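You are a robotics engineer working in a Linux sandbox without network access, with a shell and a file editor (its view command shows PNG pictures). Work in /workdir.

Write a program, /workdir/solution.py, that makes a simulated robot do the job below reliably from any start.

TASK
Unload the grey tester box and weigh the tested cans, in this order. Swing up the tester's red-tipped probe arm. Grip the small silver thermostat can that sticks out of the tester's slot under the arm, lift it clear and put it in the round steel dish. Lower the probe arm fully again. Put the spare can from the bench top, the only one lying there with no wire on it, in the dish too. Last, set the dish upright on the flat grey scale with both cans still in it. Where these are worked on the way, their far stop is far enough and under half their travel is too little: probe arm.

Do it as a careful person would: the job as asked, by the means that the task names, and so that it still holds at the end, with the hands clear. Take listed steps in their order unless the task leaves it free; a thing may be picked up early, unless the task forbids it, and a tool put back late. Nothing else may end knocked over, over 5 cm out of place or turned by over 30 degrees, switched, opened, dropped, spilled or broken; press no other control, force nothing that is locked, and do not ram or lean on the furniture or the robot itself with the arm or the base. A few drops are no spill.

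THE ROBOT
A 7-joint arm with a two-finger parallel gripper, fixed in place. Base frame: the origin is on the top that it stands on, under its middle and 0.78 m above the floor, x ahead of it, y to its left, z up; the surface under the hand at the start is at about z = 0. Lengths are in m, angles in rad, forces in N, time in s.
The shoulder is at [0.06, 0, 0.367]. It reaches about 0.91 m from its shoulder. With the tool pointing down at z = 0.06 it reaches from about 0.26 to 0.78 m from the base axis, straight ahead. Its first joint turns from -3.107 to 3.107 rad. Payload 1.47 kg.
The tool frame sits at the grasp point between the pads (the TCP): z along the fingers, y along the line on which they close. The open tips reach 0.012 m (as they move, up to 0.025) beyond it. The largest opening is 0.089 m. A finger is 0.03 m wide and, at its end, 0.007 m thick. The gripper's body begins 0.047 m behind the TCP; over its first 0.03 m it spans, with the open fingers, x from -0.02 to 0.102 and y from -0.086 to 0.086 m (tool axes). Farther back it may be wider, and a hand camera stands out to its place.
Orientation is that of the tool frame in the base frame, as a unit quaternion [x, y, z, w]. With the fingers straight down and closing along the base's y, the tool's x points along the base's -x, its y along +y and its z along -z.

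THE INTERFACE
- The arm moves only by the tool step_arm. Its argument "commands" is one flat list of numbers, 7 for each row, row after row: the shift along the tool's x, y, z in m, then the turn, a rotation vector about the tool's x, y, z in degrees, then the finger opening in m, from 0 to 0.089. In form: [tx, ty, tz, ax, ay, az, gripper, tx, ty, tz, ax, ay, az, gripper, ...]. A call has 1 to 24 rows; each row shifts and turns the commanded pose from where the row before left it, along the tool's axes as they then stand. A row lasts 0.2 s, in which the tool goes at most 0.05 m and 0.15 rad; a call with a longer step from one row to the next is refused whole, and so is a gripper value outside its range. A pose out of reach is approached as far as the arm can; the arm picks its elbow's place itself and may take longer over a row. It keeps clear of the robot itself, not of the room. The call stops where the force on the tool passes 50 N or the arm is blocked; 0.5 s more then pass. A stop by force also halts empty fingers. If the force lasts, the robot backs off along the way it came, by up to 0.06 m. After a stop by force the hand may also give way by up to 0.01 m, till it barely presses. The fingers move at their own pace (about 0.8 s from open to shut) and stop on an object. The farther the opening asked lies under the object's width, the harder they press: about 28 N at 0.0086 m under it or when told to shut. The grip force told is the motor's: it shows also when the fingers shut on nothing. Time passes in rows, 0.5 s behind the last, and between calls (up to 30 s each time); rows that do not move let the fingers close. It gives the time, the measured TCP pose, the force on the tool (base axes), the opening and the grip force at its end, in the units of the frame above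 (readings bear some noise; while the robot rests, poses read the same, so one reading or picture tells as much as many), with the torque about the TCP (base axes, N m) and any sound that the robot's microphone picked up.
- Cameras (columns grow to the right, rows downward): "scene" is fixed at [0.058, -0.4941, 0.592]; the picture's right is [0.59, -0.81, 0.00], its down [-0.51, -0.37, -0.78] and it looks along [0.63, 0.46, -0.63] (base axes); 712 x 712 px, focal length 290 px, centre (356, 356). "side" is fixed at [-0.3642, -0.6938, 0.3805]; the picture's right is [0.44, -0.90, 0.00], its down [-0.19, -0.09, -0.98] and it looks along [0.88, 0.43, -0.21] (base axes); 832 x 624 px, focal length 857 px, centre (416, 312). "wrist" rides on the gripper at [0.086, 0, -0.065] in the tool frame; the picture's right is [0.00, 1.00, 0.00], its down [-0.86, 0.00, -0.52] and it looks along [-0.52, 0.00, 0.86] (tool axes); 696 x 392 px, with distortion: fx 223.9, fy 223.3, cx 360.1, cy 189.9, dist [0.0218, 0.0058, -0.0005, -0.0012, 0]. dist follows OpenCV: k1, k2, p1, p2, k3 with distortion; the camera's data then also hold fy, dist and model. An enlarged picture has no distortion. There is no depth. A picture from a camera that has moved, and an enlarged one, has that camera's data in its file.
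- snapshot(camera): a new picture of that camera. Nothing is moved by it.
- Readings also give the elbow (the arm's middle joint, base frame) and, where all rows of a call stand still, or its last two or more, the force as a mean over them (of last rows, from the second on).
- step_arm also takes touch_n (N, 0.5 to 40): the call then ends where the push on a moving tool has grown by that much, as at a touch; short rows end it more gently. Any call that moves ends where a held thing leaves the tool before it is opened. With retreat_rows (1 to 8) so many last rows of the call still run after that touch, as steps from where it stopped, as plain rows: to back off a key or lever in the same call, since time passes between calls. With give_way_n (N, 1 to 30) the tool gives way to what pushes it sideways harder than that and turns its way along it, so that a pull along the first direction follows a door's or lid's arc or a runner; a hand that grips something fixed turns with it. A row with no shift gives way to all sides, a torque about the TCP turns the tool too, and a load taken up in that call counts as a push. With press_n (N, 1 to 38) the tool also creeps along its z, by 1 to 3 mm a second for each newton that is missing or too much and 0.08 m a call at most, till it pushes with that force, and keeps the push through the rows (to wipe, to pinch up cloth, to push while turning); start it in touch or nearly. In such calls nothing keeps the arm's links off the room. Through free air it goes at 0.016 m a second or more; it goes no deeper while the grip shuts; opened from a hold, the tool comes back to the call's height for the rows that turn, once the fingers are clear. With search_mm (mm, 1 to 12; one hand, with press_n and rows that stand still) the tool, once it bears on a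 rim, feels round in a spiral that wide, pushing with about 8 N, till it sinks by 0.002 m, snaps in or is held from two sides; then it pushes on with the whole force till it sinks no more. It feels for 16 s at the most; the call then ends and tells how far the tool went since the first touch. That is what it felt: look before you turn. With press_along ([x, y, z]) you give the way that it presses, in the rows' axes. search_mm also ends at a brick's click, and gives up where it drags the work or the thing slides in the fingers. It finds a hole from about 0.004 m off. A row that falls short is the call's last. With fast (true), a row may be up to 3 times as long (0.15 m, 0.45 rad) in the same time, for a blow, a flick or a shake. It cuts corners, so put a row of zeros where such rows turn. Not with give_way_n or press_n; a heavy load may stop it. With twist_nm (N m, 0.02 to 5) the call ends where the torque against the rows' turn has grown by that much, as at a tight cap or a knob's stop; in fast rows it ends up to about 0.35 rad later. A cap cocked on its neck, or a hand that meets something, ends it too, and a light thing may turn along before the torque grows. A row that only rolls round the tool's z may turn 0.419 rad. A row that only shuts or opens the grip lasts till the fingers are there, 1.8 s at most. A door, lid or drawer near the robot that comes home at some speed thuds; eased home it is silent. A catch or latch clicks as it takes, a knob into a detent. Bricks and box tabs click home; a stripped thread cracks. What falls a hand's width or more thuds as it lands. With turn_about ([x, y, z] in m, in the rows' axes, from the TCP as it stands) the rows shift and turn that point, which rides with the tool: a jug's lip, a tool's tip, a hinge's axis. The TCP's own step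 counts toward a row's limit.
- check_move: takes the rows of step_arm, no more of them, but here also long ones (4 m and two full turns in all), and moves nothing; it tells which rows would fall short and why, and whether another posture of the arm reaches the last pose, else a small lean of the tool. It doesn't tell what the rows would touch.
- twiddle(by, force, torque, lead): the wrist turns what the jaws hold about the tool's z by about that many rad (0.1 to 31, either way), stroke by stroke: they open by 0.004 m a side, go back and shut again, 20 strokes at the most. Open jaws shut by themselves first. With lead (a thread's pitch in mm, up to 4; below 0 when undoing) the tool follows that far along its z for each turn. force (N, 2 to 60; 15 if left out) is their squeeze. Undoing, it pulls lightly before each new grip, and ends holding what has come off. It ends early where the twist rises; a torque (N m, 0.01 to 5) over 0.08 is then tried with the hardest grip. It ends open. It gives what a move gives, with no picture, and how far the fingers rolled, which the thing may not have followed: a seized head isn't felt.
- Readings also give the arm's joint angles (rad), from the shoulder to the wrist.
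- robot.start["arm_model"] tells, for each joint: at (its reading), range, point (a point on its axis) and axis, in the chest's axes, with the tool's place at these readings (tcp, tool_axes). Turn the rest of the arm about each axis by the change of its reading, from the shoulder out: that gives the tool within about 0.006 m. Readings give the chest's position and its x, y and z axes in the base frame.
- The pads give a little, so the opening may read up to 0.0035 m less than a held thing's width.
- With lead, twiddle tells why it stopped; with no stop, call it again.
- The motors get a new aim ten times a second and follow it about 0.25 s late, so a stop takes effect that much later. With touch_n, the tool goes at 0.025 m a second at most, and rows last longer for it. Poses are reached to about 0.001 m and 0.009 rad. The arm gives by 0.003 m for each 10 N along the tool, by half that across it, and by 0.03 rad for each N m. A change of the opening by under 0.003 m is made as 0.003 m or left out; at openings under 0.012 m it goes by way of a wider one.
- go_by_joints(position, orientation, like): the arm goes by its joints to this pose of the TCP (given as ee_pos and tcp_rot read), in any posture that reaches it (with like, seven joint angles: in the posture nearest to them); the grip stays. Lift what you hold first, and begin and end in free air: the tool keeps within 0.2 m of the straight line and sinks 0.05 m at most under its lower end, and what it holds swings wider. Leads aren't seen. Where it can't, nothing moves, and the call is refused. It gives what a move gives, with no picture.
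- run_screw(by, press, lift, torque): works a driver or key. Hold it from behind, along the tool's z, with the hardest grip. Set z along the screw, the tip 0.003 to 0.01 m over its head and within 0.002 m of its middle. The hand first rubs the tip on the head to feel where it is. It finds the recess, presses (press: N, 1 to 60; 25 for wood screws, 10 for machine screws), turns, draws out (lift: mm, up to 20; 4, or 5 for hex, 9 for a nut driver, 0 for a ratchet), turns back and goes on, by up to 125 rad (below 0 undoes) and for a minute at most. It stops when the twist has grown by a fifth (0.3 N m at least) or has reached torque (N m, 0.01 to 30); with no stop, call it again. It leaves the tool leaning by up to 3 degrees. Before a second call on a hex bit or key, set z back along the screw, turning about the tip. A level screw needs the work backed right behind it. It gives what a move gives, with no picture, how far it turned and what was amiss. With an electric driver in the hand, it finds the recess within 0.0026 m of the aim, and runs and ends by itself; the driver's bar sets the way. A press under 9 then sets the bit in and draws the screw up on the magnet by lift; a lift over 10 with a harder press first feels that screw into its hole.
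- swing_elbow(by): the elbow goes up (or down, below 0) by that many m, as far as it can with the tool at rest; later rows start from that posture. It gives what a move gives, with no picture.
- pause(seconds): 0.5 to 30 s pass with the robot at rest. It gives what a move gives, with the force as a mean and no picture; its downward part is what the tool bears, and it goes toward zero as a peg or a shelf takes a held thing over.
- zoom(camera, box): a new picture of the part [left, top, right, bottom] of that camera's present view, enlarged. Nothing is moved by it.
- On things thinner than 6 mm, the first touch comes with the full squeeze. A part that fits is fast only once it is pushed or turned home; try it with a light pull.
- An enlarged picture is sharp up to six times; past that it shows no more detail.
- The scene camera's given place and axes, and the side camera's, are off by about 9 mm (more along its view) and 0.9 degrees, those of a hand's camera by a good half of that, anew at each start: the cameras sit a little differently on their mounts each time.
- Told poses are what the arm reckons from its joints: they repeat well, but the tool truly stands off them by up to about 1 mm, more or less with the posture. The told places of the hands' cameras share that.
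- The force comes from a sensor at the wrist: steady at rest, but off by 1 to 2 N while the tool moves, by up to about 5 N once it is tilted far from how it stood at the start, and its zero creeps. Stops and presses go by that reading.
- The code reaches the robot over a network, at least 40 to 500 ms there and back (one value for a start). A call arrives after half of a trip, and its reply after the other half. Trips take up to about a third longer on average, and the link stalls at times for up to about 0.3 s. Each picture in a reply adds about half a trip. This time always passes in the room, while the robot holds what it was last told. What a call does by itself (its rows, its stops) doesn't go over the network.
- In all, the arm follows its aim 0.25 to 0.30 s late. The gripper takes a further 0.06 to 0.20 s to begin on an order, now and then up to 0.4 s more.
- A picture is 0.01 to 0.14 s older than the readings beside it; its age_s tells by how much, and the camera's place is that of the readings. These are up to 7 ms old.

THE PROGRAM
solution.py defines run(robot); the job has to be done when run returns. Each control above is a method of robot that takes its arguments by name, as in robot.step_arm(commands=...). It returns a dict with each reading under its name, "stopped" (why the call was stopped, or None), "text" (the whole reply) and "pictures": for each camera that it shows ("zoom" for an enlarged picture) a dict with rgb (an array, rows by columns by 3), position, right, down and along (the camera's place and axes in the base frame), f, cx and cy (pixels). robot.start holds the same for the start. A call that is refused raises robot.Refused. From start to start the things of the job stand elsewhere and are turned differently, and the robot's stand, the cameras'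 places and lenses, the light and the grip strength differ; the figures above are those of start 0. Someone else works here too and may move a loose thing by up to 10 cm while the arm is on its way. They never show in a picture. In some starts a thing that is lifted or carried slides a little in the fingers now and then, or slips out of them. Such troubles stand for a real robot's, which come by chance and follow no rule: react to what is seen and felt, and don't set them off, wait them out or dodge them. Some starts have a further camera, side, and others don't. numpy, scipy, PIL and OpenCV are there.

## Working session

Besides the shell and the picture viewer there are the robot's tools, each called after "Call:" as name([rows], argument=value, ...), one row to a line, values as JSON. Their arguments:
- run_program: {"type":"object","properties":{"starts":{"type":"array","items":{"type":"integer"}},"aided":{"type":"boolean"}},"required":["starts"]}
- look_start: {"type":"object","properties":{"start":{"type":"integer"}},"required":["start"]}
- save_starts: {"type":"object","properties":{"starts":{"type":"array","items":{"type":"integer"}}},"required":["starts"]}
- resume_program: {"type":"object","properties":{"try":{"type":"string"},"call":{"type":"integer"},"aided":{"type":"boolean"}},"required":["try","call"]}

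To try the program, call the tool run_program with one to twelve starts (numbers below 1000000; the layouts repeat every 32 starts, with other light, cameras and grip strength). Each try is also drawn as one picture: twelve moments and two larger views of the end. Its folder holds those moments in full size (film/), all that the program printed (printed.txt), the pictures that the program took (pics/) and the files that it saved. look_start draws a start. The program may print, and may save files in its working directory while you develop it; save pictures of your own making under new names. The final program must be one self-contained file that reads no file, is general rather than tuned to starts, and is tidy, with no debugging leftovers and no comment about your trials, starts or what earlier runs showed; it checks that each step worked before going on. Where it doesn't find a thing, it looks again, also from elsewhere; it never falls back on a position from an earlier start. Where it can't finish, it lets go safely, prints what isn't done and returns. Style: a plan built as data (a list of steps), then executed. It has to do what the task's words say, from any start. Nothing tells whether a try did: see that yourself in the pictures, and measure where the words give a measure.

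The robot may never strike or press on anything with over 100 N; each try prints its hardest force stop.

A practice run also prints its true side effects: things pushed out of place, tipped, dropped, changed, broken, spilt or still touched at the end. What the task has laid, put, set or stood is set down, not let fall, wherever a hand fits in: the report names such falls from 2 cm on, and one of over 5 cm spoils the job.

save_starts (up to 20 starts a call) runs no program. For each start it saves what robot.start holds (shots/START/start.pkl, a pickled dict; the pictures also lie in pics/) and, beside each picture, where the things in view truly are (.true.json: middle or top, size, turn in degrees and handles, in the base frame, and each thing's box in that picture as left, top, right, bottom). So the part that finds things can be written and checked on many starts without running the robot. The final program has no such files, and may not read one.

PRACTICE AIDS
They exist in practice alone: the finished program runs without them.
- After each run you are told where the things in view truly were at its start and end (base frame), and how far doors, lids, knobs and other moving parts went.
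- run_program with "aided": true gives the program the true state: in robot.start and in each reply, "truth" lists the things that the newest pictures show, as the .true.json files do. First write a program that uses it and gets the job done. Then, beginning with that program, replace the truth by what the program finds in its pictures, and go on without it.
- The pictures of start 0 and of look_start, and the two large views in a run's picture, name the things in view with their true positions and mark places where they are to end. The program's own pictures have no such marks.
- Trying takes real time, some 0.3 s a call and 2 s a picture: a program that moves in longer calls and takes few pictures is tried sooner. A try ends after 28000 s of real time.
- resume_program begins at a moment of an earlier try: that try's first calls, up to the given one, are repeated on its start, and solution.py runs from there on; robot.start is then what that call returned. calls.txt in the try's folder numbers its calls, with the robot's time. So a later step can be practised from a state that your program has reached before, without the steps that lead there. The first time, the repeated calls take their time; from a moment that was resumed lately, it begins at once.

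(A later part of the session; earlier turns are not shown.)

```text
truly, parts that move: probe arm turns from -3 (shut) to 100 (open) degrees: -3 at the start, -3 to 100 on the way, -3 at the end; top left small parts cabinet drawer slides from 0 (shut) to 125 (open) mm: 0 at the start, 0 to 0 on the way, 0 at the end; top second small parts cabinet drawer slides from 0 (shut) to 125 (open) mm: 0 at the start, 0 to 0 on the way, 0 at the end; second left small parts cabinet drawer slides from 0 (shut) to 125 (open) mm: 0 at the start, 0 to 0 on the way, 0 at the end; second second small parts cabinet drawer slides from 0 (shut) to 125 (open) mm: 0 at the start, 0 to 0 on the way, 0 at the end; top third small parts cabinet drawer slides from 0 (shut) to 125 (open) mm: 0 at the start, 0 to 0 on the way, 0 at the end; third left small parts cabinet drawer slides from 0 (shut) to 125 (open) mm: 0 at the start, 0 to 0 on the way, 0 at the end; second third small parts cabinet drawer slides from 0 (shut) to 125 (open) mm: 0 at the start, 0 to 0 on the way, 0 at the end
Done: find the tester
Done: look over the bench
Done: swing up the probe arm
Done: put the tester's can in the dish
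Done: lower the probe arm
Done: put the spare can in the dish
Done: set the dish on the scale
Done: move the hand clear

start 779016: the program ran to its end; ended at 391 s after 272 calls; force stops 0; side effects: none; picture: runs/035_start779016/film.png
truly, at the start (base frame, m): probe arm middle [0.775, 0.245, 0.081], turned to -3.0 degrees (shut -3.0, open 100.0); thermostat can middle [0.765, 0.255, 0.06], turned 0.0 degrees; steel parts dish middle [0.602, -0.041, 0.021], turned 175.0 degrees; thermostat can middle [0.695, 0.144, 0.009], turned 48.0 degrees; counting scale pan top [0.874, 0.053, 0.018], turned 0.0 degrees; thermostat middle [0.409, 0.185, 0.009], turned 92.0 degrees
truly, at the end (base frame, m): probe arm middle [0.775, 0.245, 0.081], turned to -3.0 degrees (shut -3.0, open 100.0); thermostat can middle [0.875, 0.074, 0.041], turned 2.0 degrees; steel parts dish middle [0.875, 0.054, 0.039], turned 176.0 degrees; thermostat can middle [0.875, 0.027, 0.041], turned -12.0 degrees; counting scale pan top [0.874, 0.053, 0.018], turned 0.0 degrees; counting scale middle [0.874, 0.035, 0.009], turned 0.0 degrees; test key middle [0.835, 0.23, 0.055], slid to -0.0 (shut 0.0, open 0.004); tester power switch middle [0.88, 0.22, 0.058], slid to 0.0 (shut 0.0, open 0.018); counting scale tare button middle [0.929, -0.051, 0.019], slid to -0.0 (shut 0.0, open 0.002); marker pen middle [0.954, 0.23, 0.009], turned 90.0 degrees; sleeve middle [0.571, 0.262, 0.005], turned -92.0 degrees; sleeve middle [0.563, 0.264, 0.007], turned 37.0 degrees; sleeve middle [0.531, 0.247, 0.019], turned 17.0 degrees; sleeve middle [0.517, 0.237, 0.008], turned -77.0 degrees; sleeve middle [0.511, 0.223, 0.006], turned 104.0 degrees; sleeve middle [0.522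, 0.268, 0.011], turned 113.0 degrees
truly, parts that move: probe arm turns from -3 (shut) to 100 (open) degrees: -3 at the start, -3 to 100 on the way, -3 at the end; test key slides from 0 (shut) to 4 (open) mm: -0 at the start, -0 to -0 on the way, -0 at the end; tester power switch slides from 0 (shut) to 18 (open) mm: 0 at the start, 0 to 0 on the way, 0 at the end; top second small parts cabinet drawer slides from 0 (shut) to 125 (open) mm: 0 at the start, 0 to 0 on the way, 0 at the end; counting scale tare button slides from 0 (shut) to 2 (open) mm: -0 at the start, -0 to -0 on the way, -0 at the end; second second small parts cabinet drawer slides from 0 (shut) to 125 (open) mm: 0 at the start, 0 to 0 on the way, 0 at the end; third second small parts cabinet drawer slides from 0 (shut) to 125 (open) mm: 0 at the start, 0 to 0 on the way, 0 at the end; second third small parts cabinet drawer slides from 0 (shut) to 125 (open) mm: 0 at the start, 0 to 0 on the way, 0 at the end
Done: find the tester
Done: look over the bench
Done: swing up the probe arm
Done: put the tester's can in the dish
Done: lower the probe arm
Done: put the spare can in the dish
Done: set the dish on the scale
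Done: move the hand clear

start 686893: the program ran to its end; ended at 357 s after 275 calls; force stops 0; side effects: none; picture: runs/035_start686893/film.png
truly, at the start (base frame, m): probe arm middle [0.525, 0.195, 0.081], turned to -3.0 degrees (shut -3.0, open 100.0); thermostat can middle [0.515, 0.205, 0.06], turned 0.0 degrees; steel parts dish middle [0.493, -0.072, 0.021], turned -82.0 degrees; thermostat can middle [0.226, 0.093, 0.009], turned 54.0 degrees; counting scale pan top [0.714, 0.003, 0.018], turned 0.0 degrees; top left small parts cabinet drawer middle [0.435, 0.475, 0.248], slid to 0.0 (shut 0.0, open 0.125); top second small parts cabinet drawer middle [0.532, 0.475, 0.248], slid to 0.0 (shut 0.0, open 0.125); second left small parts cabinet drawer middle [0.435, 0.475, 0.175], slid to 0.0 (shut 0.0, open 0.125); second second small parts cabinet drawer middle [0.532, 0.475, 0.175], slid to 0.0 (shut 0.0, open 0.125); top third small parts cabinet drawer middle [0.629, 0.475, 0.248], slid to 0.0 (shut 0.0, open 0.125); thermostat can middle [0.629, 0.432, 0.167], turned -25.0 degrees; third left small parts cabinet drawer middle [0.435, 0.475, 0.102], slid to 0.0 (shut 0.0, open 0.125); second third small parts cabinet drawer middle [0.629, 0.475, 0.175], slid to 0.0 (shut 0.0, open 0.125); third second small parts cabinet drawer middle [0.532, 0.475, 0.102], slid to 0.0 (shut 0.0, open 0.125); test key middle [0.585, 0.18, 0.055], slid to -0.0 (shut 0.0, open 0.004); third third small parts cabinet drawer middle [0.629, 0.475, 0.102], slid to 0.0 (shut 0.0, open 0.125)
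truly, at the end (base frame, m): probe arm middle [0.525, 0.195, 0.081], turned to -3.0 degrees (shut -3.0, open 100.0); thermostat can middle [0.715, -0.019, 0.041], turned -32.0 degrees; steel parts dish middle [0.714, 0.001, 0.039], turned -84.0 degrees; thermostat can middle [0.713, 0.02, 0.041], turned 52.0 degrees; counting scale pan top [0.714, 0.003, 0.018], turned 0.0 degrees; tester power switch middle [0.63, 0.17, 0.058], slid to 0.0 (shut 0.0, open 0.018); counting scale middle [0.714, -0.015, 0.009], turned 0.0 degrees; test key middle [0.585, 0.18, 0.055], slid to -0.0 (shut 0.0, open 0.004); counting scale tare button middle [0.769, -0.101, 0.019], slid to -0.0 (shut 0.0, open 0.002); marker pen middle [0.794, 0.18, 0.009], turned 90.0 degrees; insulating tape middle [0.784, 0.31, 0.01], turned 0.0 degrees; thermostat can middle [0.629, 0.432, 0.167], turned -25.0 degrees; rubber stamp middle [1.01, 0.21, 0.159], turned 0.0 degrees; sleeve middle [0.321, 0.212, 0.005], turned -92.0 degrees; sleeve middle [0.313, 0.214, 0.007], turned 37.0 degrees; sleeve middle [0.281, 0.197, 0.019], turned 17.0 degrees
truly, parts that move: probe arm turns from -3 (shut) to 100 (open) degrees: -3 at the start, -3 to 100 on the way, -3 at the end; top left small parts cabinet drawer slides from 0 (shut) to 125 (open) mm: 0 at the start, 0 to 0 on the way, 0 at the end; top second small parts cabinet drawer slides from 0 (shut) to 125 (open) mm: 0 at the start, 0 to 0 on the way, 0 at the end; second left small parts cabinet drawer slides from 0 (shut) to 125 (open) mm: 0 at the start, 0 to 0 on the way, 0 at the end; second second small parts cabinet drawer slides from 0 (shut) to 125 (open) mm: 0 at the start, 0 to 0 on the way, 0 at the end; top third small parts cabinet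 drawer slides from 0 (shut) to 125 (open) mm: 0 at the start, 0 to 0 on the way, 0 at the end; third left small parts cabinet drawer slides from 0 (shut) to 125 (open) mm: 0 at the start, 0 to 0 on the way, 0 at the end; second third small parts cabinet drawer slides from 0 (shut) to 125 (open) mm: 0 at the start, 0 to 0 on the way, 0 at the end
Done: find the tester
Done: look over the bench
Done: swing up the probe arm
Done: put the tester's can in the dish
Done: lower the probe arm
Done: put the spare can in the dish
Done: set the dish on the scale
Done: move the hand clear

start 559001: the program ran to its end; ended at 426 s after 276 calls; force stops 0; side effects: none; picture: runs/035_start559001/film.png
truly, at the start (base frame, m): probe arm middle [0.651, -0.374, 0.081], turned to -3.0 degrees (shut -3.0, open 100.0); thermostat can middle [0.651, -0.36, 0.06], turned -45.0 degrees; steel parts dish middle [0.295, -0.324, 0.021], turned -45.0 degrees; thermostat can middle [0.211, -0.155, 0.009], turned -28.0 degrees; counting scale pan top [0.593, -0.589, 0.018], turned -45.0 degrees; sleeve middle [0.479, -0.201, 0.019], turned -28.0 degrees; sleeve middle [0.462, -0.198, 0.008], turned -122.0 degrees; sleeve middle [0.448, -0.203, 0.006], turned 59.0 degrees; sleeve middle [0.488, -0.18, 0.011], turned 68.0 degrees; sleeve middle [0.45, -0.171, 0.002], turned 17.0 degrees; sleeve middle [0.468, -0.179, 0.002], turned -156.0 degrees; sleeve middle [0.504, -0.171, 0.009], turned -74.0 degrees; thermostat middle [0.349, -0.158, 0.009], turned 47.0 degrees; thermostat middle [0.407, -0.111, 0.009], turned 46.0 degrees; sleeve middle [0.493, -0.177, 0.006], turned -134.0 degrees; sleeve middle [0.514, -0.17, 0.006], turned -137.0 degrees
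truly, at the end (base frame, m): probe arm middle [0.651, -0.374, 0.081], turned to -3.0 degrees (shut -3.0, open 100.0); thermostat can middle [0.612, -0.576, 0.041], turned -45.0 degrees; steel parts dish middle [0.597, -0.59, 0.039], turned -45.0 degrees; thermostat can middle [0.576, -0.609, 0.041], turned -29.0 degrees; counting scale pan top [0.593, -0.589, 0.018], turned -45.0 degrees; counting scale middle [0.581, -0.602, 0.009], turned -45.0 degrees; test key middle [0.683, -0.428, 0.055], slid to -0.0 (shut 0.0, open 0.004); tester power switch middle [0.707, -0.466, 0.058], slid to 0.0 (shut 0.0, open 0.018); counting scale tare button middle [0.559, -0.701, 0.019], slid to -0.0 (shut 0.0, open 0.002); marker pen middle [0.775, -0.52, 0.009], turned 45.0 degrees; sleeve middle [0.518, -0.218, 0.005], turned -137.0 degrees; sleeve middle [0.514, -0.211, 0.007], turned -8.0 degrees; sleeve middle [0.479, -0.201, 0.019], turned -28.0 degrees; sleeve middle [0.462, -0.198, 0.008], turned -122.0 degrees; sleeve middle [0.448, -0.203, 0.006], turned 59.0 degrees; sleeve middle [0.526, -0.182, 0.005], turned -139.0 degrees
truly, parts that move: probe arm turns from -3 (shut) to 100 (open) degrees: -3 at the start, -3 to 100 on the way, -3 at the end; top left small parts cabinet drawer slides from 0 (shut) to 125 (open) mm: 0 at the start, 0 to 0 on the way, 0 at the end; second left small parts cabinet drawer slides from 0 (shut) to 125 (open) mm: 0 at the start, 0 to 0 on the way, 0 at the end; top second small parts cabinet drawer slides from 0 (shut) to 125 (open) mm: 0 at the start, 0 to 0 on the way, 0 at the end; second second small parts cabinet drawer slides from 0 (shut) to 125 (open) mm: 0 at the start, 0 to 0 on the way, 0 at the end; third left small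 parts cabinet drawer slides from 0 (shut) to 125 (open) mm: 0 at the start, 0 to 0 on the way, 0 at the end; top third small parts cabinet drawer slides from 0 (shut) to 125 (open) mm: 0 at the start, 0 to 0 on the way, 0 at the end; third second small parts cabinet drawer slides from 0 (shut) to 125 (open) mm: 0 at the start, 0 to 0 on the way, 0 at the end
Done: find the tester
Done: look over the bench
Done: swing up the probe arm
Done: put the tester's can in the dish
Done: lower the probe arm
Done: put the spare can in the dish
Done: set the dish on the scale
Done: move the hand clear

start 33620: the program ran to its end; ended at 363 s after 278 calls; force stops 0; side effects: none; picture: runs/035_start33620/film.png
truly, at the start (base frame, m): probe arm middle [0.575, 0.195, 0.081], turned to -3.0 degrees (shut -3.0, open 100.0); thermostat can middle [0.565, 0.205, 0.06], turned 0.0 degrees; steel parts dish middle [0.346, -0.083, 0.021], turned 78.0 degrees; thermostat can middle [0.521, -0.128, 0.009], turned -58.0 degrees; counting scale pan top [0.687, 0.003, 0.018], turned 0.0 degrees; counting scale middle [0.687, -0.015, 0.009], turned 0.0 degrees; counting scale tare button middle [0.742, -0.101, 0.019], slid to -0.0 (shut 0.0, open 0.002)
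truly, at the end (base frame, m): probe arm middle [0.575, 0.195, 0.081], turned to -3.0 degrees (shut -3.0, open 100.0); thermostat can middle [0.707, 0.0, 0.041], turned -2.0 degrees; steel parts dish middle [0.687, 0.001, 0.039], turned 77.0 degrees; thermostat can middle [0.659, 0.001, 0.041], turned 1.0 degrees; counting scale pan top [0.687, 0.003, 0.018], turned 0.0 degrees; counting scale middle [0.687, -0.015, 0.009], turned 0.0 degrees; tester power switch middle [0.68, 0.17, 0.058], slid to 0.0 (shut 0.0, open 0.018); test key middle [0.635, 0.18, 0.055], slid to -0.0 (shut 0.0, open 0.004); counting scale tare button middle [0.742, -0.101, 0.019], slid to -0.0 (shut 0.0, open 0.002); marker pen middle [0.767, 0.18, 0.009], turned 90.0 degrees; sleeve middle [0.371, 0.212, 0.005], turned -92.0 degrees; insulating tape middle [0.757, 0.31, 0.01], turned 0.0 degrees; sleeve middle [0.363, 0.214, 0.007], turned 37.0 degrees; sleeve middle [0.331, 0.197, 0.019], turned 17.0 degrees; sleeve middle [0.317, 0.187, 0.008], turned -77.0 degrees; sleeve middle [0.311, 0.173, 0.006], turned 104.0 degrees
truly, parts that move: probe arm turns from -3 (shut) to 100 (open) degrees: -3 at the start, -3 to 100 on the way, -3 at the end; counting scale tare button slides from 0 (shut) to 2 (open) mm: -0 at the start, -0 to -0 on the way, -0 at the end; test key slides from 0 (shut) to 4 (open) mm: -0 at the start, -0 to -0 on the way, -0 at the end; tester power switch slides from 0 (shut) to 18 (open) mm: 0 at the start, 0 to 0 on the way, 0 at the end; top second small parts cabinet drawer slides from 0 (shut) to 125 (open) mm: 0 at the start, 0 to 0 on the way, 0 at the end; top left small parts cabinet drawer slides from 0 (shut) to 125 (open) mm: 0 at the start, 0 to 0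 on the way, 0 at the end; top third small parts cabinet drawer slides from 0 (shut) to 125 (open) mm: 0 at the start, 0 to 0 on the way, 0 at the end; second second small parts cabinet drawer slides from 0 (shut) to 125 (open) mm: 0 at the start, 0 to 0 on the way, 0 at the end
Done: find the tester
Done: look over the bench
Done: swing up the probe arm
Done: put the tester's can in the dish
Done: lower the probe arm
Done: put the spare can in the dish
Done: set the dish on the scale
Done: move the hand clear

start 884356: the program ran to its end; ended at 370 s after 271 calls; force stops 0; side effects: none; picture: runs/035_start884356/film.png
truly, at the start (base frame, m): probe arm middle [0.775, 0.245, 0.081], turned to -3.0 degrees (shut -3.0, open 100.0); thermostat can middle [0.765, 0.255, 0.06], turned 0.0 degrees; steel parts dish middle [0.599, -0.014, 0.021], turned 156.0 degrees; thermostat can middle [0.371, -0.026, 0.009], turned -25.0 degrees; counting scale pan top [0.847, 0.053, 0.018], turned 0.0 degrees; thermostat middle [0.416, 0.259, 0.009], turned 91.0 degrees; sleeve middle [0.531, 0.247, 0.019], turned 17.0 degrees; sleeve middle [0.522, 0.268, 0.011], turned 113.0 degrees; thermostat middle [0.376, 0.223, 0.009], turned 97.0 degrees; thermostat middle [0.409, 0.185, 0.009], turned 92.0 degrees; sleeve middle [0.489, 0.247, 0.002], turned 62.0 degrees; sleeve middle [0.517, 0.237, 0.008], turned -77.0 degrees; sleeve middle [0.527, 0.285, 0.009], turned -29.0 degrees; thermostat middle [0.399, 0.327, 0.009], turned 82.0 degrees; sleeve middle [0.511, 0.223, 0.006], turned 104.0 degrees; thermostat middle [0.364, 0.293, 0.009], turned 99.0 degrees
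truly, at the end (base frame, m): probe arm middle [0.775, 0.245, 0.081], turned to -3.0 degrees (shut -3.0, open 100.0); thermostat can middle [0.835, 0.065, 0.041], turned -4.0 degrees; steel parts dish middle [0.847, 0.052, 0.039], turned 153.0 degrees; thermostat can middle [0.846, 0.024, 0.041], turned 1.0 degrees; counting scale pan top [0.847, 0.053, 0.018], turned 0.0 degrees; counting scale middle [0.847, 0.035, 0.009], turned 0.0 degrees; test key middle [0.835, 0.23, 0.055], slid to -0.0 (shut 0.0, open 0.004); tester power switch middle [0.88, 0.22, 0.058], slid to 0.0 (shut 0.0, open 0.018); counting scale tare button middle [0.902, -0.051, 0.019], slid to -0.0 (shut 0.0, open 0.002); marker pen middle [0.927, 0.23, 0.009], turned 90.0 degrees; sleeve middle [0.571, 0.262, 0.005], turned -92.0 degrees; sleeve middle [0.563, 0.264, 0.007], turned 37.0 degrees; sleeve middle [0.531, 0.247, 0.019], turned 17.0 degrees; sleeve middle [0.517, 0.237, 0.008], turned -77.0 degrees; sleeve middle [0.511, 0.223, 0.006], turned 104.0 degrees; sleeve middle [0.522, 0.268, 0.011], turned 113.0 degrees
truly, parts that move: probe arm turns from -3 (shut) to 100 (open) degrees: -3 at the start, -3 to 100 on the way, -3 at the end; test key slides from 0 (shut) to 4 (open) mm: -0 at the start, -0 to -0 on the way, -0 at the end; tester power switch slides from 0 (shut) to 18 (open) mm: 0 at the start, 0 to 0 on the way, 0 at the end; top left small parts cabinet drawer slides from 0 (shut) to 125 (open) mm: 0 at the start, 0 to 0 on the way, 0 at the end; top second small parts cabinet drawer slides from 0 (shut) to 125 (open) mm: 0 at the start, 0 to 0 on the way, 0 at the end; counting scale tare button slides from 0 (shut) to 2 (open) mm: -0 at the start, -0 to -0 on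 the way, -0 at the end; second second small parts cabinet drawer slides from 0 (shut) to 125 (open) mm: 0 at the start, 0 to 0 on the way, 0 at the end; third second small parts cabinet drawer slides from 0 (shut) to 125 (open) mm: 0 at the start, 0 to 0 on the way, 0 at the end
Done: find the tester
Done: look over the bench
Done: swing up the probe arm
Done: put the tester's can in the dish
Done: lower the probe arm
Done: put the spare can in the dish
Done: set the dish on the scale
Done: move the hand clear
```

```bash
cd /workdir
md5sum solution.py runs/035_*/solution.py | awk '{print $1}' | sort | uniq -c; grep -n "#" solution.py | cut -c1-150
python3 - <<'EOF'
import glob,cv2,numpy as np
ims=[]
for d in sorted(glob.glob('runs/035_*')):
    f=sorted(glob.glob(d+'/pics/*_zoom.png'),key=lambda p:int(p.split('/')[-1].split('_')[0]))[-1]
    im=cv2.resize(cv2.imread(f),(464,261)); cv2.putText(im,d.split('start')[1],(6,22),0,.7,(0,0,255),2); ims.append(im)
cv2.imwrite('v/a.jpg',np.vstack([np.hstack(ims[i:i+3]) for i in range(0,12,3)]))
EOF
```

```text
     13 d4ae301ca7af6e8d329e15dcb561becd
62:# ---------------------------------------------------------------- pictures
121:# ---------------------------------------------------------------- the tester
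123:# Tester frame: origin under the hinge, x along the hinge towards the panel, y to the back.
124:# Its coloured round parts, by colour channel: middle and radius.
230:# ---------------------------------------------------------------- finding things by their edges
232:# A thing's pose; its place is the middle of its foot. Score: how well its edges show, 0 to about 1.
422:# ---------------------------------------------------------------- the hand and the room it needs
426:OPEN, TIP = 0.089, 0.025  # widest opening; how far the nearly shut fingertips reach past the TCP
429:GAZE = np.array([-np.sin(0.22), 0.0, np.cos(0.22)])  # middle of the view that the fingers leave free
500:LITTER = Block((-2, -2, -1), (2, 2, 0.035))  # whatever may lie about on the bench
706:# ---------------------------------------------------------------- the job
708:SLOT = np.array([-0.01, -0.044, 0.0505])  # tester frame; z is the tester's top
713:# Boxes in the tester frame: its body, slot, posts, key and switch; the cabinet, bins and lamp beside it.
720:# Boxes of the level probe arm, about its hinge: bar, knob and pins.
723:# The robot's own plate and pedestal.
725:UNSEEN = Block((-2, -2, -1), (2, 2, 0.47))  # the bench and all on it, until the tester is found
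726:BENCH_MIDDLE, BENCH_HALF = (-0.2, -0.2, 0.0), 0.62  # where to search, in the tester frame
780:    # -- getting about
810:    # -- looking
956:                if can.score > np.interp(gap, (0.011, 0.024), (0.75, 0.52)):  # near a can it may be its image
1023:    # -- the steps
```

View /workdir/v/a.jpg

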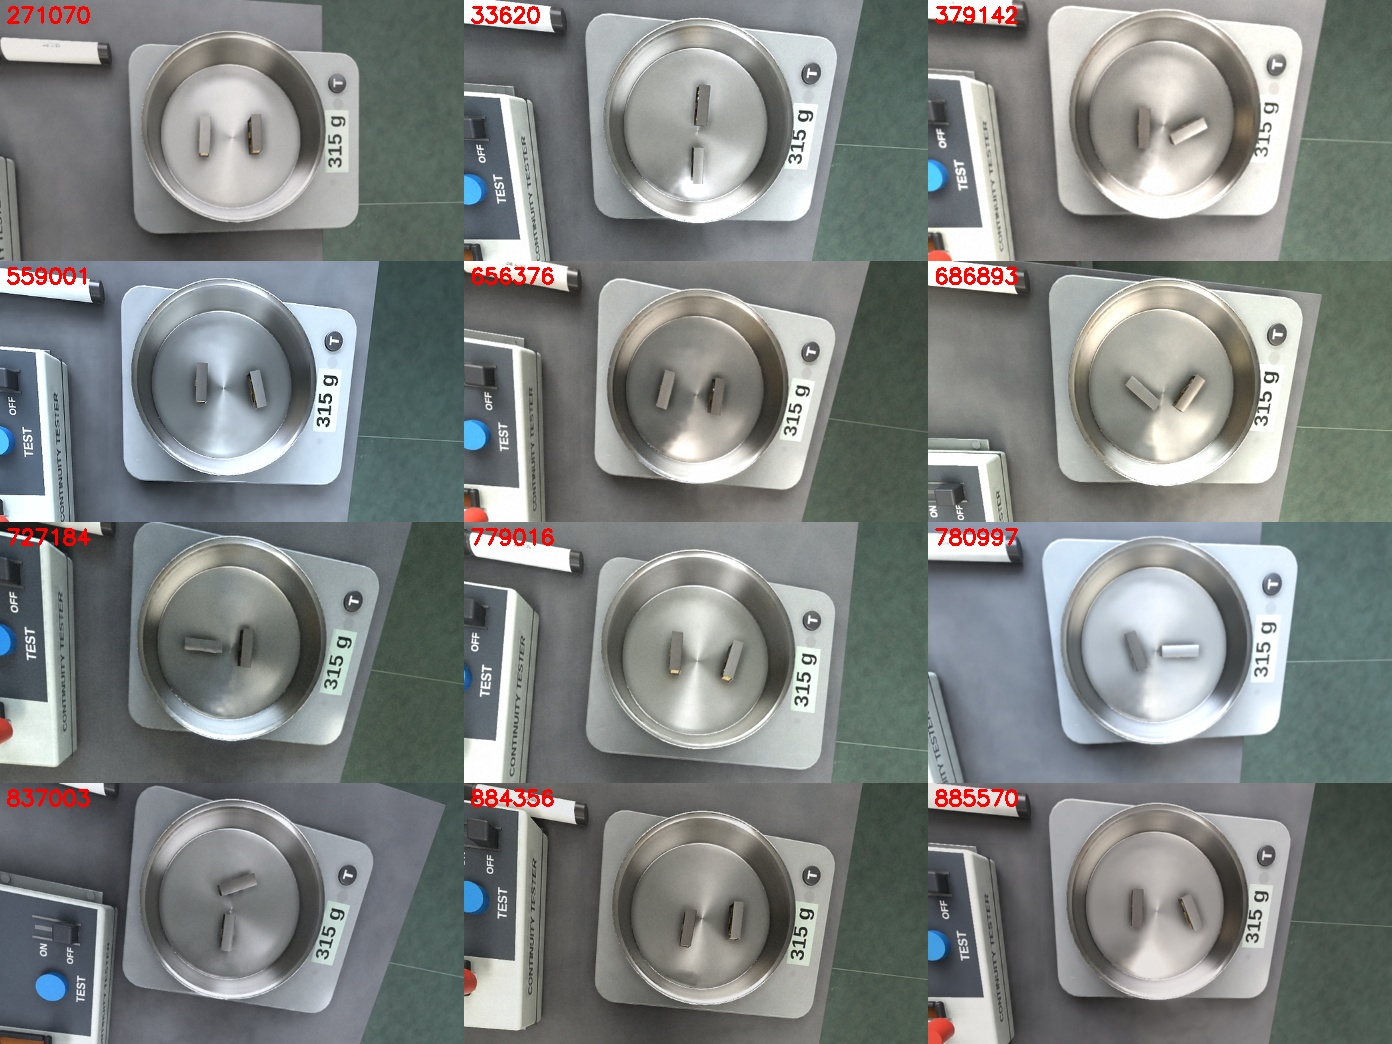

